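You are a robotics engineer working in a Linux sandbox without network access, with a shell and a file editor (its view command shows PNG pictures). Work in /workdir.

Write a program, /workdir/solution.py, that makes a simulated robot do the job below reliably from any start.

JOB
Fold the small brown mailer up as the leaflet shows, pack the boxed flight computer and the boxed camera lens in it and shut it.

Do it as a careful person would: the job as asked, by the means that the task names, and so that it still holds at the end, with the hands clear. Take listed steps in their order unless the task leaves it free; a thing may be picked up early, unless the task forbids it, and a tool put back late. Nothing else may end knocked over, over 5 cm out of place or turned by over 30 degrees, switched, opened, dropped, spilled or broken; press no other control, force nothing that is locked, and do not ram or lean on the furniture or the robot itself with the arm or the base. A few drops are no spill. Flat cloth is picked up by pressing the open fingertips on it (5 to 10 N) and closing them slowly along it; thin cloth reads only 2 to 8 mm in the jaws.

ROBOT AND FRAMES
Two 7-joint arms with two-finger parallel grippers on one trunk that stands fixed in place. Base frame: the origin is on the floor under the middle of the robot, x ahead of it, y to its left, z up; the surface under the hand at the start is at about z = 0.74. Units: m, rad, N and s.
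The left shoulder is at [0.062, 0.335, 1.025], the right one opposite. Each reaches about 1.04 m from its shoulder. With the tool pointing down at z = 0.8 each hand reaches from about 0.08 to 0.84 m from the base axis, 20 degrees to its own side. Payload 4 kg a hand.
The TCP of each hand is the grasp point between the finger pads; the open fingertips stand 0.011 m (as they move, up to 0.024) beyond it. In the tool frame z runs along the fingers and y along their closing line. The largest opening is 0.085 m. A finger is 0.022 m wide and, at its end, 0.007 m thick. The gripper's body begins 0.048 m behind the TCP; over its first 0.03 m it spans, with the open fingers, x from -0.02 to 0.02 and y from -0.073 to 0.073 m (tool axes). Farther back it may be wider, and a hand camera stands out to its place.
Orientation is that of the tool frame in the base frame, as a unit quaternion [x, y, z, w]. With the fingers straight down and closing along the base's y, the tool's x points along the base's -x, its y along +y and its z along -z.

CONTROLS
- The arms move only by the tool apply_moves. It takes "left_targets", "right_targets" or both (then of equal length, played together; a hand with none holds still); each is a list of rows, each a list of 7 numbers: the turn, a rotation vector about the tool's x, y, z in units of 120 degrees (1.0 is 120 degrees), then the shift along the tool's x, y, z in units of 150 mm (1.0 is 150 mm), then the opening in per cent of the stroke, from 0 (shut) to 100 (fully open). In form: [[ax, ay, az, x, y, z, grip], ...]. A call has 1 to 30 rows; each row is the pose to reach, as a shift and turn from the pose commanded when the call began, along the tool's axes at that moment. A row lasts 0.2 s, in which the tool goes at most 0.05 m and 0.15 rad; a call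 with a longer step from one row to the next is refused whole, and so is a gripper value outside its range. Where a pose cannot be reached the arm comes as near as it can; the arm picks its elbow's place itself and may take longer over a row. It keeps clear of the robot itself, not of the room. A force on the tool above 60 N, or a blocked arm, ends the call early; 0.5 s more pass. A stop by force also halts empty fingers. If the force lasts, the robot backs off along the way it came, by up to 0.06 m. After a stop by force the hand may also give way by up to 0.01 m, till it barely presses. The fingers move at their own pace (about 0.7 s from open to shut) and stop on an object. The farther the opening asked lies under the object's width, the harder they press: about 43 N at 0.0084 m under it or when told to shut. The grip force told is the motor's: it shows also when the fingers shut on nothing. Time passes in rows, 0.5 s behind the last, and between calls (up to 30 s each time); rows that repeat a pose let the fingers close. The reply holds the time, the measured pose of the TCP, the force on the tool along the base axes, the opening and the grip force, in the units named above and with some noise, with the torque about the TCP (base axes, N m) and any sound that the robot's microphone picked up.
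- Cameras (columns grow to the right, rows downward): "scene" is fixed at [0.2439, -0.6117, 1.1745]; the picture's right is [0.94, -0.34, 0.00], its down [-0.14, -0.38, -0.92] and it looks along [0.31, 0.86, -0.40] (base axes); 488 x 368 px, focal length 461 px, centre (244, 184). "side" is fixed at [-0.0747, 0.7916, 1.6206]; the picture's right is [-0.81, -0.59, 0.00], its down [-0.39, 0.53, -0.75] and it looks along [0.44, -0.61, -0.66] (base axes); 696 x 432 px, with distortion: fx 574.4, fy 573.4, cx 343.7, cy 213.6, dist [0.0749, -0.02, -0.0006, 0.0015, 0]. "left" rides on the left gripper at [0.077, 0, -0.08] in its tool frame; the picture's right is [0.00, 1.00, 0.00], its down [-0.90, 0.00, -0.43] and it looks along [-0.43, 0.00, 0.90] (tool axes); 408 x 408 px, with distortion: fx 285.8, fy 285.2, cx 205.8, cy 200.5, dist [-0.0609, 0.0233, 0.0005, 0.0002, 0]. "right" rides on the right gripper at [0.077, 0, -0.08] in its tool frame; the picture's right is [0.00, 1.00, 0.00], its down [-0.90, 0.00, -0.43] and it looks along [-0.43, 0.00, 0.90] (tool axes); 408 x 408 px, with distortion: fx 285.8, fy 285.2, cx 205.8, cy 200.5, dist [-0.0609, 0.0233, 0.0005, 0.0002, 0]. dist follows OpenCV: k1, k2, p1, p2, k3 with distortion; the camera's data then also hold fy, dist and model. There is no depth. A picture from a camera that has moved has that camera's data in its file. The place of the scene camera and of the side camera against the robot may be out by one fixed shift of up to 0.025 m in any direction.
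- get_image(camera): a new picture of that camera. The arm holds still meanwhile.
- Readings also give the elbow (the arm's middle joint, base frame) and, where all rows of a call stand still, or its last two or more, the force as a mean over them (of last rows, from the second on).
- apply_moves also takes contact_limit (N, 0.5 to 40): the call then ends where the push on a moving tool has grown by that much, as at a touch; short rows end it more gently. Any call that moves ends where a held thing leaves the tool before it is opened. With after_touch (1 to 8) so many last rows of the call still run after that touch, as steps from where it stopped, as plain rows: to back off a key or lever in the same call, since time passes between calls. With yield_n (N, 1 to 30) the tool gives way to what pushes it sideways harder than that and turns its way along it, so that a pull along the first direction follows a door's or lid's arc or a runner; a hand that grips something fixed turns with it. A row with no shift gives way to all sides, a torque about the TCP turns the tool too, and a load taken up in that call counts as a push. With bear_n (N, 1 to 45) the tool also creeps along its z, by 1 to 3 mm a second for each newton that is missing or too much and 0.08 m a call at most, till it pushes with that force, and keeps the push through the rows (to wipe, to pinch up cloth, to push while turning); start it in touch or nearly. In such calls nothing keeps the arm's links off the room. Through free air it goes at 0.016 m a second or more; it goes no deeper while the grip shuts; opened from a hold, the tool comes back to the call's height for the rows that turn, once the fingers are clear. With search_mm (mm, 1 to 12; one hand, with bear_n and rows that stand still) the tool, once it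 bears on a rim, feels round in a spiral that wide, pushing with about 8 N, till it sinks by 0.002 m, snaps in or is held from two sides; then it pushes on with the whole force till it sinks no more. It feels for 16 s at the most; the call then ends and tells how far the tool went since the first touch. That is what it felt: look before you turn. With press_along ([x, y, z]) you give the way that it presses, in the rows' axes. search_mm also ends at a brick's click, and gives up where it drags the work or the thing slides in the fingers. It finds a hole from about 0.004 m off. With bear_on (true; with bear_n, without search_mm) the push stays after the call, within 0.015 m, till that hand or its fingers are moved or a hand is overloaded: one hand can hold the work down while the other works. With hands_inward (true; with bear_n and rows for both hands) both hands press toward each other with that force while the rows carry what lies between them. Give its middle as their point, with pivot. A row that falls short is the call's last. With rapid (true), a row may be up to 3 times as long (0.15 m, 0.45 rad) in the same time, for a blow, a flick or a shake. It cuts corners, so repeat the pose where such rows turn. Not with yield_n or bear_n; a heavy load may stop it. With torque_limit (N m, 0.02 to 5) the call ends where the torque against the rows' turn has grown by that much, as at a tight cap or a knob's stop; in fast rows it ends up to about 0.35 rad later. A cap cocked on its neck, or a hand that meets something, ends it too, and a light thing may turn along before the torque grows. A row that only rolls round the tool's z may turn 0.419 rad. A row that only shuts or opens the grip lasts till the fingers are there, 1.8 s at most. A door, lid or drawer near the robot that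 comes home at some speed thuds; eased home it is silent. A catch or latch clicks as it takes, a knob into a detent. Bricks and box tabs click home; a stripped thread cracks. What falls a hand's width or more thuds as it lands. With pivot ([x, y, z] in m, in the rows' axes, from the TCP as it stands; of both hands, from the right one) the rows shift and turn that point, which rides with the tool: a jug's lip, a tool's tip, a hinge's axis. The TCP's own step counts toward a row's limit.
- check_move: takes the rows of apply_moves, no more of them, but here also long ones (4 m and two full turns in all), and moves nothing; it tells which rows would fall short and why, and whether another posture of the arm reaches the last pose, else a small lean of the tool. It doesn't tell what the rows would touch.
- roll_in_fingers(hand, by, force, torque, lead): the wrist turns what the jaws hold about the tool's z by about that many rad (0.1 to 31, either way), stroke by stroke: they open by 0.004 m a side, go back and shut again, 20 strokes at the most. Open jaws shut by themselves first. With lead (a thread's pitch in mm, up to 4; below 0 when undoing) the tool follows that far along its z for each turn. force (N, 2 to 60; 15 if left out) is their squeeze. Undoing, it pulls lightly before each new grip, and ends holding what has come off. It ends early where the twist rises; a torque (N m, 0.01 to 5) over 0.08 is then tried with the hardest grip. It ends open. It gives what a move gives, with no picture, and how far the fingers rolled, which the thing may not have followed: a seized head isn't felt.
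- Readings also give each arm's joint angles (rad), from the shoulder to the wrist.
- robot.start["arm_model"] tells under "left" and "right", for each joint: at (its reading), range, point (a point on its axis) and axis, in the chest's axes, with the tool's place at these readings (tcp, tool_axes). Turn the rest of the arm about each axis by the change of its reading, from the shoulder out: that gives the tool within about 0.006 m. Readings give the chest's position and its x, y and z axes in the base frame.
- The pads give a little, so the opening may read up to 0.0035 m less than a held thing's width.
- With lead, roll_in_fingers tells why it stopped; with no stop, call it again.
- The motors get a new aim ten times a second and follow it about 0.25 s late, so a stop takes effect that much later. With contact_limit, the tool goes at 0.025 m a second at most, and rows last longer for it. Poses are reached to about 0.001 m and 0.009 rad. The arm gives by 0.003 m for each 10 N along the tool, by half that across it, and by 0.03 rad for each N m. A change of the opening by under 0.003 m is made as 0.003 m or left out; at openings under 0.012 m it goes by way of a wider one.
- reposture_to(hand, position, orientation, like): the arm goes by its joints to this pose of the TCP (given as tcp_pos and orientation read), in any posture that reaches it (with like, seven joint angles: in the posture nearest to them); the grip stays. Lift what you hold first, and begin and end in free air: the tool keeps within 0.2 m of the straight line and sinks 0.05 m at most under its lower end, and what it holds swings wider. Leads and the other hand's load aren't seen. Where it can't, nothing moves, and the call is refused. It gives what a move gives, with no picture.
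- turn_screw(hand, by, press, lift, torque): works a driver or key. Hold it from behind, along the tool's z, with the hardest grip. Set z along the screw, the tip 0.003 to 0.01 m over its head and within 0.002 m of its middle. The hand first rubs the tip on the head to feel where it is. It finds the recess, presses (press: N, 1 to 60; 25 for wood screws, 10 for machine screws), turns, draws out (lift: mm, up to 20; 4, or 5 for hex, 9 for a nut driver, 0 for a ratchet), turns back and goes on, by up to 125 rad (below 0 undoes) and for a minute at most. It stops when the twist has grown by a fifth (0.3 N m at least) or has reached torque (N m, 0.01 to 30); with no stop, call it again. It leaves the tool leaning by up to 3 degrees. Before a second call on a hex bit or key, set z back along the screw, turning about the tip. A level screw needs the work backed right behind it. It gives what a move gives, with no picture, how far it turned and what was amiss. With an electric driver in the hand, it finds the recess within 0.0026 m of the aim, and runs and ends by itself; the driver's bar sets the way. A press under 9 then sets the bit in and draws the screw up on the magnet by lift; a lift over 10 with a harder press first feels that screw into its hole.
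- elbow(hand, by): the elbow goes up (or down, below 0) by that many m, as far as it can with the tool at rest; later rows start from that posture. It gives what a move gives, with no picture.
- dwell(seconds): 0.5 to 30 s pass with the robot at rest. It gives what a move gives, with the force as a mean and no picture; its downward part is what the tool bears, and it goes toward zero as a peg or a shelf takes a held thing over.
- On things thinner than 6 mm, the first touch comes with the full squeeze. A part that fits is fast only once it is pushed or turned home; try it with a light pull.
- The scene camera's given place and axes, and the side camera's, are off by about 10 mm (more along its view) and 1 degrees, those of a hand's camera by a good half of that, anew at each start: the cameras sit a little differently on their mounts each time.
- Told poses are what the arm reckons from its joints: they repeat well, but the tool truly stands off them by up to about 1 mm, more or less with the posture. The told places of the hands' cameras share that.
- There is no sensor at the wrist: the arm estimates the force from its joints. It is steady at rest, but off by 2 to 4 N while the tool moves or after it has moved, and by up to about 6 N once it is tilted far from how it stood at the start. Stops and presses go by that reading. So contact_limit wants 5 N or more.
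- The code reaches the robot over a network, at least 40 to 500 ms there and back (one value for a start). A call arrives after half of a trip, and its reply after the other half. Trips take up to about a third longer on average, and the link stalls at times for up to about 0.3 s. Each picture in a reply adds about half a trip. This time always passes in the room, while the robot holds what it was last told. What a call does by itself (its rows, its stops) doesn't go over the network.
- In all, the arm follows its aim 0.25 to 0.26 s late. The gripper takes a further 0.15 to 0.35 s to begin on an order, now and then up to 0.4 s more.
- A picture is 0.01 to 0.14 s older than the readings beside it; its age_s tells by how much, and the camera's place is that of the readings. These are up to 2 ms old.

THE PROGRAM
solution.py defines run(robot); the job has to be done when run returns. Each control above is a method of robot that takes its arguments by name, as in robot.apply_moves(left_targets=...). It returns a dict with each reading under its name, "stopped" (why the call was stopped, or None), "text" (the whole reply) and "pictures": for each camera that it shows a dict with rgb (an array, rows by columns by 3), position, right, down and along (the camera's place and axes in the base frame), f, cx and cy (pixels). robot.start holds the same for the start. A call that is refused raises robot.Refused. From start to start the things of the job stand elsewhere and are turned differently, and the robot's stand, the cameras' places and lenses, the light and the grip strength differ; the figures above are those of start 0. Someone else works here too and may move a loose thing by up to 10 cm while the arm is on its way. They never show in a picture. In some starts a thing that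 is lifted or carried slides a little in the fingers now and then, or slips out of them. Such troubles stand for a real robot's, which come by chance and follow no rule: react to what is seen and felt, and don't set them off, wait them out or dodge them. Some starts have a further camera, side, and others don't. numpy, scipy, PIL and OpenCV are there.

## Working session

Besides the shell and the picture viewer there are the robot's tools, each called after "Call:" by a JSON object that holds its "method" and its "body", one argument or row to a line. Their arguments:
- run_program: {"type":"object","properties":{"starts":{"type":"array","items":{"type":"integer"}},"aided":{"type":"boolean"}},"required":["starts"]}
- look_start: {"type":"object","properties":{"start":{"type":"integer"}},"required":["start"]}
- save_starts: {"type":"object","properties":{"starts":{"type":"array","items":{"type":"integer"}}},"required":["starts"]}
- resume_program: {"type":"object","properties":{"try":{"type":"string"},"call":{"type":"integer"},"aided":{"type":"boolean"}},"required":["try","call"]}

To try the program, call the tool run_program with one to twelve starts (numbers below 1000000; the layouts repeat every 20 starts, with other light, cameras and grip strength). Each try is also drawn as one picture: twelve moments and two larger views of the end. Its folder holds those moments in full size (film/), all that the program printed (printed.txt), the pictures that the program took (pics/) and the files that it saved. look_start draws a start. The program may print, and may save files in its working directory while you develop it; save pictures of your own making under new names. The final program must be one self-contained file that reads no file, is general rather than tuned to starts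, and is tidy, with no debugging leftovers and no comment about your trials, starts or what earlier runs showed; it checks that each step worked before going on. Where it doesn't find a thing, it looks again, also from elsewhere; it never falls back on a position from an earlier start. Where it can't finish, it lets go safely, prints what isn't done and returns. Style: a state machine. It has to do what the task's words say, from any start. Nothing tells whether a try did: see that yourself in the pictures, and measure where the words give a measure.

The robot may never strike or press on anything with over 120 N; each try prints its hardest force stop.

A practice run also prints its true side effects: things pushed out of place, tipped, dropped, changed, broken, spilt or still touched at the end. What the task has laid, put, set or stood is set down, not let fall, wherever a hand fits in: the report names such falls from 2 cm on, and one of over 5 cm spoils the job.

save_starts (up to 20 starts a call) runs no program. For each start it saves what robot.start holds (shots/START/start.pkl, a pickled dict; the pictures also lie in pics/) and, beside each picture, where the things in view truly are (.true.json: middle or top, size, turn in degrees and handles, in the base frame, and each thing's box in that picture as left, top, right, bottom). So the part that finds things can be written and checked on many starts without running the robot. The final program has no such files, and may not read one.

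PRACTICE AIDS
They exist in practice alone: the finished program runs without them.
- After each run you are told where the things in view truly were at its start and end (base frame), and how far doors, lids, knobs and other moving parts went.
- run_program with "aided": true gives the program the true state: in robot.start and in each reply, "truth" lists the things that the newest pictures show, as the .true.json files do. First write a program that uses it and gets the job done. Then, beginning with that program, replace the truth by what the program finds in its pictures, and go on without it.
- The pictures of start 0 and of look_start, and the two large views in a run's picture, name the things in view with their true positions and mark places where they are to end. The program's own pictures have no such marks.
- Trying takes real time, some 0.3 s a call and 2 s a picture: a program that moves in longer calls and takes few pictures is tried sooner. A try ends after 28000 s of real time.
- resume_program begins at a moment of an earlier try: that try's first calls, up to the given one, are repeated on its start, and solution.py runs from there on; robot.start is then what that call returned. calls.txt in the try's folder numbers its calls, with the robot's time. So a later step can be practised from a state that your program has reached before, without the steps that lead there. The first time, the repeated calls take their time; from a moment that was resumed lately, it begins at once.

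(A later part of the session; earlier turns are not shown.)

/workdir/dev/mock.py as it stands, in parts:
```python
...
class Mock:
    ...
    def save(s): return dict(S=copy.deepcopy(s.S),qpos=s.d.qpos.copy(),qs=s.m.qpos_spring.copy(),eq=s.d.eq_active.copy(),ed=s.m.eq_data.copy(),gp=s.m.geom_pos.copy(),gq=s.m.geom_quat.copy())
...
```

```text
truly, at the end (base frame, m): small brown mailer middle [0.481, -0.005, 0.741], turned -89.0 degrees; boxed flight computer middle [0.485, -0.042, 0.751], turned -179.0 degrees; small brown mailer inside top [0.485, -0.005, 0.743], turned -89.0 degrees; boxed camera lens middle [0.485, 0.032, 0.751], turned 1.0 degrees; small brown mailer right wall top middle [0.482, -0.091, 0.8], turned to 91.6 degrees (shut 90.0, open 0.0); small brown mailer left wall top middle [0.48, 0.08, 0.8], turned to 92.1 degrees (shut 90.0, open 0.0); small brown mailer right front ear middle [0.453, -0.091, 0.77], turned to 89.4 degrees (shut 90.0, open 0.0); small brown mailer right outer wall middle [0.482, -0.094, 0.771], turned to 89.5 degrees (shut 90.0, open 0.0); small brown mailer right inner wall middle [0.482, -0.087, 0.772], turned to 87.7 degrees (shut 90.0, open 0.0); small brown mailer right lid wing middle [0.483, -0.08, 0.777], turned to 95.5 degrees (shut 90.0, open 0.0); small brown mailer left outer wall middle [0.48, 0.083, 0.771], turned to 89.5 degrees (shut 90.0, open 0.0); small brown mailer left front ear middle [0.451, 0.079, 0.77], turned to 89.4 degrees (shut 90.0, open 0.0); small brown mailer right back ear middle [0.511, -0.09, 0.769], turned to 89.5 degrees (shut 90.0, open 0.0); small brown mailer left inner wall middle [0.48, 0.076, 0.772], turned to 87.2 degrees (shut 90.0, open 0.0); small brown mailer left lid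 wing middle [0.482, 0.07, 0.777], turned to 95.5 degrees (shut 90.0, open 0.0); small brown mailer left back ear middle [0.509, 0.08, 0.769], turned to 89.5 degrees (shut 90.0, open 0.0)
truly, parts that move: small brown mailer right back ear turns from 90 (shut) to 0 (open) degrees: 0 at the start, -40.8 to 146.6 on the way, 89.5 at the end; small brown mailer right lid wing turns from 90 (shut) to 0 (open) degrees: 0 at the start, 0 to 160.9 on the way, 95.5 at the end; small brown mailer right inner wall turns from 90 (shut) to 0 (open) degrees: -0 at the start, -0.9 to 128.4 on the way, 87.7 at the end; small brown mailer right wall top turns from 90 (shut) to 0 (open) degrees: -0 at the start, -0.8 to 94.8 on the way, 91.6 at the end; small brown mailer right outer wall turns from 90 (shut) to 0 (open) degrees: -0 at the start, -0.4 to 90.6 on the way, 89.5 at the end; small brown mailer back wall turns from 90 (shut) to 0 (open) degrees: -0 at the start, -0.1 to 151.6 on the way, 91.2 at the end; small brown mailer lid turns from 90 (shut) to 0 (open) degrees: -0 at the start, -2.8 to 91.5 on the way, 91.5 at the end; small brown mailer left front ear turns from 90 (shut) to 0 (open) degrees: -0 at the start, -53.4 to 155.7 on the way, 89.4 at the end
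Could not pack the camera lens: the boxed camera lens is not in the fingers.
The mailer is folded, packed and shut.

start 103: the program ran to its end; ended at 1178 s after 498 calls; force stops 0; side effects: none; picture: runs/049_start103/film.png
truly, at the start (base frame, m): small brown mailer middle [0.37, 0.0, 0.741], turned -106.0 degrees; boxed flight computer middle [0.482, 0.306, 0.748], turned -77.0 degrees; small brown mailer inside top [0.374, -0.001, 0.743], turned -106.0 degrees; boxed camera lens middle [0.393, -0.278, 0.748], turned -105.0 degrees; small brown mailer right lid wing middle [0.497, -0.14, 0.741], turned to 0.0 degrees (shut 90.0, open 0.0); small brown mailer right back ear middle [0.416, -0.126, 0.741], turned to 0.0 degrees (shut 90.0, open 0.0); small brown mailer left inner wall middle [0.421, 0.175, 0.741], turned to -0.0 degrees (shut 90.0, open 0.0); small brown mailer right inner wall middle [0.319, -0.176, 0.741], turned to -0.0 degrees (shut 90.0, open 0.0); small brown mailer left wall top middle [0.412, 0.144, 0.741], turned to -0.0 degrees (shut 90.0, open 0.0); small brown mailer right wall top middle [0.328, -0.145, 0.741], turned to -0.0 degrees (shut 90.0, open 0.0); small brown mailer left outer wall middle [0.403, 0.113, 0.741], turned to -0.0 degrees (shut 90.0, open 0.0); small brown mailer lid middle [0.524, -0.045, 0.741], turned to -0.0 degrees (shut 90.0, open 0.0); small brown mailer right outer wall middle [0.337, -0.114, 0.741], turned to -0.0 degrees (shut 90.0, open 0.0); small brown mailer tuck flap middle [0.597, -0.067, 0.741], turned to -0.0 degrees (shut 90.0, open 0.0); small brown mailer left back ear middle [0.476, 0.08, 0.741], turned to 0.0 degrees (shut 90.0, open 0.0); small brown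 mailer left front ear middle [0.324, 0.125, 0.741], turned to -0.0 degrees (shut 90.0, open 0.0)
truly, at the end (base frame, m): small brown mailer middle [0.476, -0.001, 0.741], turned -89.0 degrees; boxed flight computer middle [0.48, -0.035, 0.751], turned -179.0 degrees; small brown mailer inside top [0.48, -0.001, 0.743], turned -89.0 degrees; boxed camera lens middle [0.481, 0.039, 0.751], turned 1.0 degrees; small brown mailer right wall top middle [0.478, -0.086, 0.8], turned to 91.5 degrees (shut 90.0, open 0.0); small brown mailer left wall top middle [0.474, 0.084, 0.8], turned to 91.7 degrees (shut 90.0, open 0.0); small brown mailer right front ear middle [0.449, -0.087, 0.77], turned to 89.4 degrees (shut 90.0, open 0.0); small brown mailer right outer wall middle [0.478, -0.089, 0.771], turned to 89.5 degrees (shut 90.0, open 0.0); small brown mailer left outer wall middle [0.474, 0.088, 0.771], turned to 89.5 degrees (shut 90.0, open 0.0); small brown mailer left front ear middle [0.445, 0.083, 0.77], turned to 89.4 degrees (shut 90.0, open 0.0); small brown mailer right inner wall middle [0.478, -0.082, 0.772], turned to 87.8 degrees (shut 90.0, open 0.0); small brown mailer right lid wing middle [0.479, -0.076, 0.777], turned to 95.8 degrees (shut 90.0, open 0.0); small brown mailer left inner wall middle [0.474, 0.08, 0.772], turned to 87.6 degrees (shut 90.0, open 0.0); small brown mailer left lid wing middle [0.476, 0.074, 0.777], turned to 96.6 degrees (shut 90.0, open 0.0); small brown mailer left back ear middle [0.502, 0.085, 0.769], turned to 89.5 degrees (shut 90.0, open 0.0); small brown mailer lid middle [0.477, -0.001, 0.798], turned to 91.5 degrees (shut 90.0, open 0.0)
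truly, parts that move: small brown mailer right lid wing turns from 90 (shut) to 0 (open) degrees: 0 at the start, 0 to 161.5 on the way, 95.8 at the end; small brown mailer right back ear turns from 90 (shut) to 0 (open) degrees: 0 at the start, -41.1 to 148.2 on the way, 89.4 at the end; small brown mailer left inner wall turns from 90 (shut) to 0 (open) degrees: -0 at the start, -0 to 125.2 on the way, 87.6 at the end; small brown mailer right inner wall turns from 90 (shut) to 0 (open) degrees: -0 at the start, -0.3 to 127.8 on the way, 87.8 at the end; small brown mailer left wall top turns from 90 (shut) to 0 (open) degrees: -0 at the start, -0.2 to 95.2 on the way, 91.7 at the end; small brown mailer right wall top turns from 90 (shut) to 0 (open) degrees: -0 at the start, -0.3 to 94.9 on the way, 91.5 at the end; small brown mailer left outer wall turns from 90 (shut) to 0 (open) degrees: -0 at the start, -0.1 to 90.5 on the way, 89.5 at the end; small brown mailer lid turns from 90 (shut) to 0 (open) degrees: -0 at the start, -2.9 to 91.5 on the way, 91.5 at the end
The mailer is folded, packed and shut.

start 104: the program ran to its end; ended at 1139 s after 469 calls; force stops 0; side effects: none; picture: runs/049_start104/film.png
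truly, at the start (base frame, m): small brown mailer middle [0.469, -0.171, 0.741], turned -65.0 degrees; boxed flight computer middle [0.512, 0.182, 0.748], turned 27.0 degrees; small brown mailer inside top [0.473, -0.169, 0.743], turned -65.0 degrees; boxed camera lens middle [0.523, -0.445, 0.748], turned 163.0 degrees; small brown mailer right front ear middle [0.444, -0.302, 0.741], turned to -0.0 degrees (shut 90.0, open 0.0); small brown mailer right inner wall middle [0.548, -0.336, 0.741], turned to -0.0 degrees (shut 90.0, open 0.0); small brown mailer right wall top middle [0.534, -0.307, 0.741], turned to -0.0 degrees (shut 90.0, open 0.0); small brown mailer right outer wall middle [0.52, -0.277, 0.741], turned to -0.0 degrees (shut 90.0, open 0.0); small brown mailer left inner wall middle [0.391, -0.006, 0.741], turned to -0.0 degrees (shut 90.0, open 0.0); small brown mailer left wall top middle [0.405, -0.034, 0.741], turned to -0.0 degrees (shut 90.0, open 0.0); small brown mailer left outer wall middle [0.419, -0.064, 0.741], turned to -0.0 degrees (shut 90.0, open 0.0); small brown mailer left front ear middle [0.351, -0.108, 0.741], turned to -0.0 degrees (shut 90.0, open 0.0); small brown mailer left back ear middle [0.495, -0.04, 0.741], turned to 0.0 degrees (shut 90.0, open 0.0); small brown mailer front wall middle [0.396, -0.205, 0.741], turned to 0.0 degrees (shut 90.0, open 0.0); small brown mailer right back ear middle [0.587, -0.234, 0.741], turned to 0.0 degrees (shut 90.0, open 0.0); small brown mailer left lid wing middle [0.572, -0.013, 0.741], turned to 0.0 degrees (shut 90.0, open 0.0)
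truly, at the end (base frame, m): small brown mailer middle [0.481, 0.001, 0.741], turned -88.0 degrees; boxed flight computer middle [0.485, -0.035, 0.751], turned 2.0 degrees; small brown mailer inside top [0.485, 0.001, 0.743], turned -88.0 degrees; boxed camera lens middle [0.483, 0.041, 0.751], turned -178.0 degrees; small brown mailer left wall top middle [0.478, 0.086, 0.8], turned to 91.9 degrees (shut 90.0, open 0.0); small brown mailer right wall top middle [0.484, -0.085, 0.8], turned to 91.5 degrees (shut 90.0, open 0.0); small brown mailer left outer wall middle [0.478, 0.089, 0.771], turned to 89.5 degrees (shut 90.0, open 0.0); small brown mailer left front ear middle [0.449, 0.085, 0.77], turned to 89.4 degrees (shut 90.0, open 0.0); small brown mailer right front ear middle [0.455, -0.086, 0.77], turned to 89.4 degrees (shut 90.0, open 0.0); small brown mailer right outer wall middle [0.484, -0.088, 0.771], turned to 89.5 degrees (shut 90.0, open 0.0); small brown mailer left inner wall middle [0.478, 0.082, 0.772], turned to 87.4 degrees (shut 90.0, open 0.0); small brown mailer left lid wing middle [0.48, 0.076, 0.777], turned to 93.8 degrees (shut 90.0, open 0.0); small brown mailer right inner wall middle [0.484, -0.081, 0.772], turned to 87.8 degrees (shut 90.0, open 0.0); small brown mailer right lid wing middle [0.485, -0.075, 0.777], turned to 94.9 degrees (shut 90.0, open 0.0); small brown mailer left back ear middle [0.506, 0.087, 0.769], turned to 89.5 degrees (shut 90.0, open 0.0); small brown mailer right back ear middle [0.512, -0.084, 0.769], turned to 89.5 degrees (shut 90.0, open 0.0)
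truly, parts that move: small brown mailer right front ear turns from 90 (shut) to 0 (open) degrees: -0 at the start, -48.3 to 156.2 on the way, 89.4 at the end; small brown mailer right inner wall turns from 90 (shut) to 0 (open) degrees: -0 at the start, -0 to 127.5 on the way, 87.8 at the end; small brown mailer right wall top turns from 90 (shut) to 0 (open) degrees: -0 at the start, -0.2 to 94.8 on the way, 91.5 at the end; small brown mailer right outer wall turns from 90 (shut) to 0 (open) degrees: -0 at the start, -0.2 to 90.6 on the way, 89.5 at the end; small brown mailer left inner wall turns from 90 (shut) to 0 (open) degrees: -0 at the start, -0 to 126.2 on the way, 87.4 at the end; small brown mailer left wall top turns from 90 (shut) to 0 (open) degrees: -0 at the start, -0.2 to 94.8 on the way, 91.9 at the end; small brown mailer left outer wall turns from 90 (shut) to 0 (open) degrees: -0 at the start, -0.1 to 90.5 on the way, 89.5 at the end; small brown mailer left front ear turns from 90 (shut) to 0 (open) degrees: -0 at the start, -48.3 to 155.4 on the way, 89.4 at the end
The mailer is folded, packed and shut.

start 105: the program ran to its end; ended at 1253 s after 479 calls; force stops 0; side effects: none; picture: runs/049_start105/film.png
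truly, at the start (base frame, m): small brown mailer middle [0.415, 0.121, 0.741], turned -81.0 degrees; boxed flight computer middle [0.483, 0.379, 0.748], turned -95.0 degrees; small brown mailer inside top [0.419, 0.122, 0.743], turned -81.0 degrees; boxed camera lens middle [0.491, -0.208, 0.748], turned -8.0 degrees; small brown mailer right inner wall middle [0.442, -0.06, 0.741], turned to -0.0 degrees (shut 90.0, open 0.0); small brown mailer right wall top middle [0.437, -0.028, 0.741], turned to -0.0 degrees (shut 90.0, open 0.0); small brown mailer left lid wing middle [0.559, 0.242, 0.741], turned to 0.0 degrees (shut 90.0, open 0.0); small brown mailer left back ear middle [0.478, 0.239, 0.741], turned to 0.0 degrees (shut 90.0, open 0.0); small brown mailer left inner wall middle [0.388, 0.302, 0.741], turned to -0.0 degrees (shut 90.0, open 0.0); small brown mailer right back ear middle [0.51, 0.027, 0.741], turned to 0.0 degrees (shut 90.0, open 0.0); small brown mailer left wall top middle [0.392, 0.27, 0.741], turned to -0.0 degrees (shut 90.0, open 0.0); small brown mailer right outer wall middle [0.432, 0.004, 0.741], turned to -0.0 degrees (shut 90.0, open 0.0); small brown mailer left outer wall middle [0.397, 0.238, 0.741], turned to -0.0 degrees (shut 90.0, open 0.0); small brown mailer right lid wing middle [0.588, 0.047, 0.741], turned to 0.0 degrees (shut 90.0, open 0.0); small brown mailer right front ear middle [0.352, 0.003, 0.741], turned to -0.0 degrees (shut 90.0, open 0.0); small brown mailer lid middle [0.574, 0.145, 0.741], turned to -0.0 degrees (shut 90.0, open 0.0)
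truly, at the end (base frame, m): small brown mailer middle [0.481, -0.004, 0.741], turned -89.0 degrees; boxed flight computer middle [0.485, -0.04, 0.751], turned -179.0 degrees; small brown mailer inside top [0.485, -0.004, 0.743], turned -89.0 degrees; boxed camera lens middle [0.484, 0.034, 0.751], turned 1.0 degrees; small brown mailer right wall top middle [0.483, -0.089, 0.8], turned to 91.7 degrees (shut 90.0, open 0.0); small brown mailer left wall top middle [0.479, 0.081, 0.8], turned to 92.1 degrees (shut 90.0, open 0.0); small brown mailer right front ear middle [0.453, -0.09, 0.77], turned to 89.4 degrees (shut 90.0, open 0.0); small brown mailer right outer wall middle [0.483, -0.093, 0.771], turned to 89.5 degrees (shut 90.0, open 0.0); small brown mailer right inner wall middle [0.483, -0.085, 0.772], turned to 87.6 degrees (shut 90.0, open 0.0); small brown mailer left outer wall middle [0.478, 0.085, 0.771], turned to 89.5 degrees (shut 90.0, open 0.0); small brown mailer right lid wing middle [0.484, -0.079, 0.777], turned to 96.4 degrees (shut 90.0, open 0.0); small brown mailer left front ear middle [0.449, 0.08, 0.77], turned to 89.4 degrees (shut 90.0, open 0.0); small brown mailer left inner wall middle [0.479, 0.077, 0.772], turned to 87.2 degrees (shut 90.0, open 0.0); small brown mailer right back ear middle [0.511, -0.088, 0.769], turned to 89.5 degrees (shut 90.0, open 0.0); small brown mailer left lid wing middle [0.48, 0.071, 0.777], turned to 96.5 degrees (shut 90.0, open 0.0); small brown mailer left back ear middle [0.507, 0.082, 0.769], turned to 89.5 degrees (shut 90.0, open 0.0)
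truly, parts that move: small brown mailer right inner wall turns from 90 (shut) to 0 (open) degrees: -0 at the start, -0 to 127.2 on the way, 87.6 at the end; small brown mailer right wall top turns from 90 (shut) to 0 (open) degrees: -0 at the start, -0.2 to 94.9 on the way, 91.7 at the end; small brown mailer left lid wing turns from 90 (shut) to 0 (open) degrees: 0 at the start, 0 to 163.1 on the way, 96.5 at the end; small brown mailer left back ear turns from 90 (shut) to 0 (open) degrees: 0 at the start, -33.5 to 152.6 on the way, 89.5 at the end; small brown mailer left inner wall turns from 90 (shut) to 0 (open) degrees: -0 at the start, -0 to 125.1 on the way, 87.2 at the end; small brown mailer right back ear turns from 90 (shut) to 0 (open) degrees: 0 at the start, -33.5 to 148.1 on the way, 89.5 at the end; small brown mailer left wall top turns from 90 (shut) to 0 (open) degrees: -0 at the start, -0.2 to 95.3 on the way, 92.1 at the end; small brown mailer right outer wall turns from 90 (shut) to 0 (open) degrees: -0 at the start, -1.1 to 90.5 on the way, 89.5 at the end
The mailer is folded, packed and shut.

start 106: the program ran to its end; ended at 1308 s after 502 calls; force stops 0; side effects: none; picture: runs/049_start106/film.png
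truly, at the start (base frame, m): small brown mailer middle [0.428, 0.009, 0.741], turned -82.0 degrees; boxed flight computer middle [0.388, 0.304, 0.748], turned -28.0 degrees; small brown mailer inside top [0.432, 0.01, 0.743], turned -82.0 degrees; boxed camera lens middle [0.397, -0.291, 0.748], turned 134.0 degrees; small brown mailer left back ear middle [0.493, 0.127, 0.741], turned to 0.0 degrees (shut 90.0, open 0.0); small brown mailer left inner wall middle [0.404, 0.191, 0.741], turned to -0.0 degrees (shut 90.0, open 0.0); small brown mailer left lid wing middle [0.574, 0.128, 0.741], turned to 0.0 degrees (shut 90.0, open 0.0); small brown mailer left wall top middle [0.408, 0.159, 0.741], turned to -0.0 degrees (shut 90.0, open 0.0); small brown mailer left outer wall middle [0.412, 0.126, 0.741], turned to -0.0 degrees (shut 90.0, open 0.0); small brown mailer right back ear middle [0.521, -0.086, 0.741], turned to 0.0 degrees (shut 90.0, open 0.0); small brown mailer right inner wall middle [0.453, -0.172, 0.741], turned to -0.0 degrees (shut 90.0, open 0.0); small brown mailer right wall top middle [0.448, -0.14, 0.741], turned to -0.0 degrees (shut 90.0, open 0.0); small brown mailer right outer wall middle [0.444, -0.108, 0.741], turned to -0.0 degrees (shut 90.0, open 0.0); small brown mailer right lid wing middle [0.6, -0.067, 0.741], turned to 0.0 degrees (shut 90.0, open 0.0); small brown mailer back wall middle [0.508, 0.02, 0.741], turned to -0.0 degrees (shut 90.0, open 0.0); small brown mailer lid middle [0.587, 0.031, 0.741], turned to -0.0 degrees (shut 90.0, open 0.0)
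truly, at the end (base frame, m): small brown mailer middle [0.473, -0.008, 0.741], turned -88.0 degrees; boxed flight computer middle [0.477, -0.042, 0.751], turned -178.0 degrees; small brown mailer inside top [0.477, -0.007, 0.743], turned -88.0 degrees; boxed camera lens middle [0.476, 0.03, 0.751], turned 2.0 degrees; small brown mailer right wall top middle [0.476, -0.093, 0.8], turned to 91.3 degrees (shut 90.0, open 0.0); small brown mailer left wall top middle [0.471, 0.078, 0.8], turned to 92.4 degrees (shut 90.0, open 0.0); small brown mailer right front ear middle [0.446, -0.094, 0.77], turned to 89.4 degrees (shut 90.0, open 0.0); small brown mailer right outer wall middle [0.476, -0.096, 0.771], turned to 89.5 degrees (shut 90.0, open 0.0); small brown mailer right inner wall middle [0.475, -0.089, 0.772], turned to 88.0 degrees (shut 90.0, open 0.0); small brown mailer right lid wing middle [0.476, -0.082, 0.777], turned to 95.5 degrees (shut 90.0, open 0.0); small brown mailer left outer wall middle [0.47, 0.081, 0.771], turned to 89.5 degrees (shut 90.0, open 0.0); small brown mailer right back ear middle [0.504, -0.092, 0.769], turned to 89.5 degrees (shut 90.0, open 0.0); small brown mailer left front ear middle [0.441, 0.077, 0.77], turned to 89.4 degrees (shut 90.0, open 0.0); small brown mailer left inner wall middle [0.471, 0.074, 0.772], turned to 86.9 degrees (shut 90.0, open 0.0); small brown mailer left lid wing middle [0.472, 0.067, 0.777], turned to 95.3 degrees (shut 90.0, open 0.0); small brown mailer left back ear middle [0.499, 0.078, 0.769], turned to 89.5 degrees (shut 90.0, open 0.0)
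truly, parts that move: small brown mailer left back ear turns from 90 (shut) to 0 (open) degrees: 0 at the start, -35.4 to 151.3 on the way, 89.5 at the end; small brown mailer left inner wall turns from 90 (shut) to 0 (open) degrees: -0 at the start, -0 to 125.2 on the way, 86.9 at the end; small brown mailer left lid wing turns from 90 (shut) to 0 (open) degrees: 0 at the start, 0 to 160.3 on the way, 95.3 at the end; small brown mailer left wall top turns from 90 (shut) to 0 (open) degrees: -0 at the start, -0.2 to 95.1 on the way, 92.4 at the end; small brown mailer left outer wall turns from 90 (shut) to 0 (open) degrees: -0 at the start, -0.1 to 90.5 on the way, 89.5 at the end; small brown mailer right back ear turns from 90 (shut) to 0 (open) degrees: 0 at the start, -35.4 to 154.6 on the way, 89.5 at the end; small brown mailer right inner wall turns from 90 (shut) to 0 (open) degrees: -0 at the start, -1 to 126.4 on the way, 88 at the end; small brown mailer right wall top turns from 90 (shut) to 0 (open) degrees: -0 at the start, -0.9 to 95 on the way, 91.3 at the end
The mailer is folded, packed and shut.

start 107: the program ran to its end; ended at 1173 s after 463 calls; force stops 0; side effects: none; picture: runs/049_start107/film.png
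truly, at the start (base frame, m): small brown mailer middle [0.37, 0.044, 0.741], turned -91.0 degrees; boxed flight computer middle [0.373, 0.339, 0.748], turned 91.0 degrees; small brown mailer inside top [0.374, 0.044, 0.743], turned -91.0 degrees; boxed camera lens middle [0.363, -0.263, 0.748], turned -75.0 degrees; small brown mailer left inner wall middle [0.374, 0.227, 0.741], turned to -0.0 degrees (shut 90.0, open 0.0); small brown mailer right inner wall middle [0.365, -0.139, 0.741], turned to -0.0 degrees (shut 90.0, open 0.0); small brown mailer left wall top middle [0.374, 0.195, 0.741], turned to -0.0 degrees (shut 90.0, open 0.0); small brown mailer left back ear middle [0.452, 0.149, 0.741], turned to 0.0 degrees (shut 90.0, open 0.0); small brown mailer right wall top middle [0.366, -0.107, 0.741], turned to -0.0 degrees (shut 90.0, open 0.0); small brown mailer left lid wing middle [0.533, 0.138, 0.741], turned to 0.0 degrees (shut 90.0, open 0.0); small brown mailer right back ear middle [0.447, -0.066, 0.741], turned to 0.0 degrees (shut 90.0, open 0.0); small brown mailer right outer wall middle [0.367, -0.074, 0.741], turned to -0.0 degrees (shut 90.0, open 0.0); small brown mailer left outer wall middle [0.373, 0.162, 0.741], turned to -0.0 degrees (shut 90.0, open 0.0); small brown mailer right lid wing middle [0.528, -0.059, 0.741], turned to 0.0 degrees (shut 90.0, open 0.0); small brown mailer right front ear middle [0.288, -0.062, 0.741], turned to -0.0 degrees (shut 90.0, open 0.0); small brown mailer back wall middle [0.451, 0.042, 0.741], turned to -0.0 degrees (shut 90.0, open 0.0)
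truly, at the end (base frame, m): small brown mailer middle [0.474, 0.001, 0.741], turned -89.0 degrees; boxed flight computer middle [0.48, -0.035, 0.751], turned 1.0 degrees; small brown mailer inside top [0.478, 0.001, 0.743], turned -89.0 degrees; boxed camera lens middle [0.48, 0.039, 0.751], turned 0.0 degrees; small brown mailer left wall top middle [0.472, 0.086, 0.8], turned to 92.2 degrees (shut 90.0, open 0.0); small brown mailer right wall top middle [0.476, -0.084, 0.8], turned to 91.3 degrees (shut 90.0, open 0.0); small brown mailer left outer wall middle [0.472, 0.089, 0.771], turned to 89.5 degrees (shut 90.0, open 0.0); small brown mailer left front ear middle [0.443, 0.085, 0.77], turned to 89.4 degrees (shut 90.0, open 0.0); small brown mailer right front ear middle [0.447, -0.085, 0.77], turned to 89.4 degrees (shut 90.0, open 0.0); small brown mailer right outer wall middle [0.476, -0.088, 0.771], turned to 89.5 degrees (shut 90.0, open 0.0); small brown mailer left inner wall middle [0.473, 0.082, 0.772], turned to 87.1 degrees (shut 90.0, open 0.0); small brown mailer left lid wing middle [0.474, 0.075, 0.777], turned to 96.3 degrees (shut 90.0, open 0.0); small brown mailer right inner wall middle [0.476, -0.081, 0.772], turned to 88.0 degrees (shut 90.0, open 0.0); small brown mailer right lid wing middle [0.477, -0.074, 0.777], turned to 96.0 degrees (shut 90.0, open 0.0); small brown mailer left back ear middle [0.501, 0.087, 0.769], turned to 89.5 degrees (shut 90.0, open 0.0); small brown mailer right back ear middle [0.505, -0.084, 0.769], turned to 89.5 degrees (shut 90.0, open 0.0)
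truly, parts that move: small brown mailer left inner wall turns from 90 (shut) to 0 (open) degrees: -0 at the start, -0 to 124.8 on the way, 87.1 at the end; small brown mailer right inner wall turns from 90 (shut) to 0 (open) degrees: -0 at the start, -0.9 to 126.6 on the way, 88 at the end; small brown mailer left wall top turns from 90 (shut) to 0 (open) degrees: -0 at the start, -0.2 to 95 on the way, 92.2 at the end; small brown mailer left back ear turns from 90 (shut) to 0 (open) degrees: 0 at the start, -39.4 to 149.8 on the way, 89.5 at the end; small brown mailer right wall top turns from 90 (shut) to 0 (open) degrees: -0 at the start, -0.8 to 94.9 on the way, 91.3 at the end; small brown mailer left lid wing turns from 90 (shut) to 0 (open) degrees: 0 at the start, 0 to 163.7 on the way, 96.3 at the end; small brown mailer right back ear turns from 90 (shut) to 0 (open) degrees: 0 at the start, -39.4 to 153.5 on the way, 89.5 at the end; small brown mailer right outer wall turns from 90 (shut) to 0 (open) degrees: -0 at the start, -0.1 to 90.5 on the way, 89.5 at the end
The mailer is folded, packed and shut.

start 108: the program ran to its end; ended at 1210 s after 493 calls; force stops 0; side effects: none; picture: runs/049_start108/film.png
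truly, at the start (base frame, m): small brown mailer middle [0.364, -0.143, 0.741], turned -63.0 degrees; boxed flight computer middle [0.379, 0.234, 0.748], turned -86.0 degrees; small brown mailer inside top [0.368, -0.142, 0.743], turned -63.0 degrees; boxed camera lens middle [0.386, -0.402, 0.748], turned 172.0 degrees; small brown mailer left back ear middle [0.387, -0.012, 0.741], turned to 0.0 degrees (shut 90.0, open 0.0); small brown mailer left outer wall middle [0.311, -0.038, 0.741], turned to -0.0 degrees (shut 90.0, open 0.0); small brown mailer left wall top middle [0.296, -0.009, 0.741], turned to -0.0 degrees (shut 90.0, open 0.0); small brown mailer left lid wing middle [0.463, 0.017, 0.741], turned to 0.0 degrees (shut 90.0, open 0.0); small brown mailer left inner wall middle [0.282, 0.02, 0.741], turned to -0.0 degrees (shut 90.0, open 0.0); small brown mailer back wall middle [0.437, -0.107, 0.741], turned to -0.0 degrees (shut 90.0, open 0.0); small brown mailer lid middle [0.508, -0.071, 0.741], turned to -0.0 degrees (shut 90.0, open 0.0); small brown mailer left front ear middle [0.245, -0.083, 0.741], turned to -0.0 degrees (shut 90.0, open 0.0); small brown mailer front wall middle [0.292, -0.18, 0.741], turned to 0.0 degrees (shut 90.0, open 0.0); small brown mailer tuck flap middle [0.575, -0.037, 0.741], turned to -0.0 degrees (shut 90.0, open 0.0); small brown mailer right back ear middle [0.484, -0.203, 0.741], turned to 0.0 degrees (shut 90.0, open 0.0); small brown mailer right lid wing middle [0.552, -0.159, 0.741], turned to 0.0 degrees (shut 90.0, open 0.0)
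truly, at the end (base frame, m): small brown mailer middle [0.478, -0.007, 0.741], turned -87.0 degrees; boxed flight computer middle [0.484, -0.042, 0.751], turned -177.0 degrees; small brown mailer inside top [0.482, -0.006, 0.743], turned -87.0 degrees; boxed camera lens middle [0.481, 0.031, 0.751], turned 3.0 degrees; small brown mailer right wall top middle [0.482, -0.092, 0.8], turned to 91.7 degrees (shut 90.0, open 0.0); small brown mailer left wall top middle [0.474, 0.079, 0.8], turned to 92.0 degrees (shut 90.0, open 0.0); small brown mailer right front ear middle [0.453, -0.093, 0.77], turned to 89.4 degrees (shut 90.0, open 0.0); small brown mailer right outer wall middle [0.483, -0.095, 0.771], turned to 89.5 degrees (shut 90.0, open 0.0); small brown mailer right inner wall middle [0.482, -0.088, 0.772], turned to 87.6 degrees (shut 90.0, open 0.0); small brown mailer right lid wing middle [0.483, -0.081, 0.777], turned to 95.0 degrees (shut 90.0, open 0.0); small brown mailer left outer wall middle [0.474, 0.082, 0.771], turned to 89.5 degrees (shut 90.0, open 0.0); small brown mailer left front ear middle [0.445, 0.077, 0.77], turned to 89.4 degrees (shut 90.0, open 0.0); small brown mailer right back ear middle [0.511, -0.09, 0.769], turned to 89.5 degrees (shut 90.0, open 0.0); small brown mailer left inner wall middle [0.474, 0.075, 0.772], turned to 87.3 degrees (shut 90.0, open 0.0); small brown mailer left lid wing middle [0.476, 0.068, 0.777], turned to 95.4 degrees (shut 90.0, open 0.0); small brown mailer left back ear middle [0.502, 0.08, 0.769], turned to 89.5 degrees (shut 90.0, open 0.0)
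truly, parts that move: small brown mailer left back ear turns from 90 (shut) to 0 (open) degrees: 0 at the start, -44.6 to 152.6 on the way, 89.5 at the end; small brown mailer left outer wall turns from 90 (shut) to 0 (open) degrees: -0 at the start, -0.1 to 90.7 on the way, 89.5 at the end; small brown mailer left wall top turns from 90 (shut) to 0 (open) degrees: -0 at the start, -0.2 to 94.9 on the way, 92 at the end; small brown mailer left lid wing turns from 90 (shut) to 0 (open) degrees: 0 at the start, 0 to 160.9 on the way, 95.4 at the end; small brown mailer left inner wall turns from 90 (shut) to 0 (open) degrees: -0 at the start, -0 to 125.9 on the way, 87.3 at the end; small brown mailer back wall turns from 90 (shut) to 0 (open) degrees: -0 at the start, -0.1 to 152.6 on the way, 91.2 at the end; small brown mailer lid turns from 90 (shut) to 0 (open) degrees: -0 at the start, -3.8 to 91.5 on the way, 91.5 at the end; small brown mailer left front ear turns from 90 (shut) to 0 (open) degrees: -0 at the start, -58.1 to 159.5 on the way, 89.4 at the end
The mailer is folded, packed and shut.

start 109: the program ran to its end; ended at 1313 s after 570 calls; force stops 0; side effects: none; picture: runs/049_start109/film.png
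truly, at the start (base frame, m): small brown mailer middle [0.439, -0.08, 0.741], turned 22.0 degrees; boxed flight computer middle [0.465, 0.259, 0.748], turned 2.0 degrees; small brown mailer inside top [0.437, -0.076, 0.743], turned 22.0 degrees; boxed camera lens middle [0.397, -0.323, 0.748], turned -8.0 degrees; small brown mailer right lid wing middle [0.471, 0.105, 0.741], turned to 0.0 degrees (shut 90.0, open 0.0); small brown mailer tuck flap middle [0.352, 0.139, 0.741], turned to -0.0 degrees (shut 90.0, open 0.0); small brown mailer lid middle [0.38, 0.069, 0.741], turned to -0.0 degrees (shut 90.0, open 0.0); small brown mailer front wall middle [0.469, -0.155, 0.741], turned to 0.0 degrees (shut 90.0, open 0.0); small brown mailer right back ear middle [0.509, 0.033, 0.741], turned to 0.0 degrees (shut 90.0, open 0.0); small brown mailer left front ear middle [0.368, -0.194, 0.741], turned to -0.0 degrees (shut 90.0, open 0.0); small brown mailer right front ear middle [0.568, -0.115, 0.741], turned to -0.0 degrees (shut 90.0, open 0.0); small brown mailer back wall middle [0.409, -0.005, 0.741], turned to -0.0 degrees (shut 90.0, open 0.0); small brown mailer left lid wing middle [0.288, 0.033, 0.741], turned to 0.0 degrees (shut 90.0, open 0.0); small brown mailer right outer wall middle [0.549, -0.037, 0.741], turned to -0.0 degrees (shut 90.0, open 0.0); small brown mailer right wall top middle [0.579, -0.025, 0.741], turned to -0.0 degrees (shut 90.0, open 0.0); small brown mailer left outer wall middle [0.329, -0.124, 0.741], turned to -0.0 degrees (shut 90.0, open 0.0)
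truly, at the end (base frame, m): small brown mailer middle [0.48, -0.009, 0.741], turned -88.0 degrees; boxed flight computer middle [0.485, -0.045, 0.751], turned 1.0 degrees; small brown mailer inside top [0.484, -0.009, 0.743], turned -88.0 degrees; boxed camera lens middle [0.485, 0.027, 0.751], turned -179.0 degrees; small brown mailer right wall top middle [0.482, -0.094, 0.8], turned to 91.2 degrees (shut 90.0, open 0.0); small brown mailer left wall top middle [0.478, 0.076, 0.8], turned to 92.5 degrees (shut 90.0, open 0.0); small brown mailer right outer wall middle [0.482, -0.098, 0.771], turned to 89.5 degrees (shut 90.0, open 0.0); small brown mailer right inner wall middle [0.482, -0.091, 0.772], turned to 88.1 degrees (shut 90.0, open 0.0); small brown mailer right lid wing middle [0.483, -0.084, 0.777], turned to 95.5 degrees (shut 90.0, open 0.0); small brown mailer right back ear middle [0.511, -0.094, 0.769], turned to 89.5 degrees (shut 90.0, open 0.0); small brown mailer left outer wall middle [0.478, 0.079, 0.771], turned to 89.5 degrees (shut 90.0, open 0.0); small brown mailer left front ear middle [0.448, 0.075, 0.77], turned to 89.4 degrees (shut 90.0, open 0.0); small brown mailer left inner wall middle [0.478, 0.072, 0.772], turned to 86.8 degrees (shut 90.0, open 0.0); small brown mailer left lid wing middle [0.479, 0.066, 0.777], turned to 94.9 degrees (shut 90.0, open 0.0); small brown mailer left back ear middle [0.506, 0.077, 0.769], turned to 89.5 degrees (shut 90.0, open 0.0); small brown mailer lid middle [0.48, -0.009, 0.798], turned to 91.5 degrees (shut 90.0, open 0.0)
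truly, parts that move: small brown mailer right lid wing turns from 90 (shut) to 0 (open) degrees: 0 at the start, 0 to 161.4 on the way, 95.5 at the end; small brown mailer tuck flap turns from 90 (shut) to 0 (open) degrees: -0 at the start, -0 to 121.9 on the way, 88.1 at the end; small brown mailer lid turns from 90 (shut) to 0 (open) degrees: -0 at the start, -3.3 to 91.5 on the way, 91.5 at the end; small brown mailer front wall turns from 90 (shut) to 0 (open) degrees: 0 at the start, 0 to 153.9 on the way, 89.2 at the end; small brown mailer right back ear turns from 90 (shut) to 0 (open) degrees: 0 at the start, -42.6 to 149.2 on the way, 89.5 at the end; small brown mailer left front ear turns from 90 (shut) to 0 (open) degrees: -0 at the start, -55.1 to 155.8 on the way, 89.4 at the end; small brown mailer right front ear turns from 90 (shut) to 0 (open) degrees: -0 at the start, -55.1 to 157.9 on the way, 89.4 at the end; small brown mailer back wall turns from 90 (shut) to 0 (open) degrees: -0 at the start, -0.1 to 152.1 on the way, 91.2 at the end
Could not raise the lid off the table: the boxed camera lens is not in the fingers.
The mailer is folded, packed and shut.
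```

```bash
cd /workdir && ls runs/049_start104 runs/049_start104/film && ls runs/049_start104/pics | tail -8 && tail -5 runs/049_start104/calls.txt | cut -c1-200; cat runs/049_start104/printed.txt
```

```text
runs/049_start104:
calls.txt
film
film.png
pics
printed.txt
solution.py

runs/049_start104/film:
00_0s.png
01_87s.png
02_148s.png
03_209s.png
04_310s.png
05_443s.png
06_582s.png
07_699s.png
08_826s.png
09_895s.png
10_1058s.png
11_1139s.png
486_scene.json
486_scene.png
502_left.json
502_left.png
503_right.json
503_right.png
504_scene.json
504_scene.png
464 1137.6 s apply_moves
465 1139.0 s apply_moves
466 1139.1 s get_image
467 1139.2 s get_image
468 1139.3 s get_image
The mailer is folded, packed and shut.
```

```bash
cd /workdir && cat > dev/ends.py <<'E'
import sys,glob
from PIL import Image,ImageDraw
ds=sorted(glob.glob(f'/workdir/runs/{sys.argv[1]}_start*'))
W,H=400,300; cols=4; out=Image.new('RGB',(W*cols,H*((len(ds)+cols-1)//cols)))
for i,d in enumerate(ds):
    im=Image.open(sorted(glob.glob(d+'/film/*.png'))[-1]).convert('RGB'); im.thumbnail((W,H)) if im.width>W else None
    ImageDraw.Draw(im).text((4,4),d.split('start')[-1],fill=(255,255,0)); out.paste(im,(W*(i%cols),H*(i//cols)))
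out.save('/tmp/ends.png')
E
python3 dev/ends.py 049
```

```text
(no output)
```

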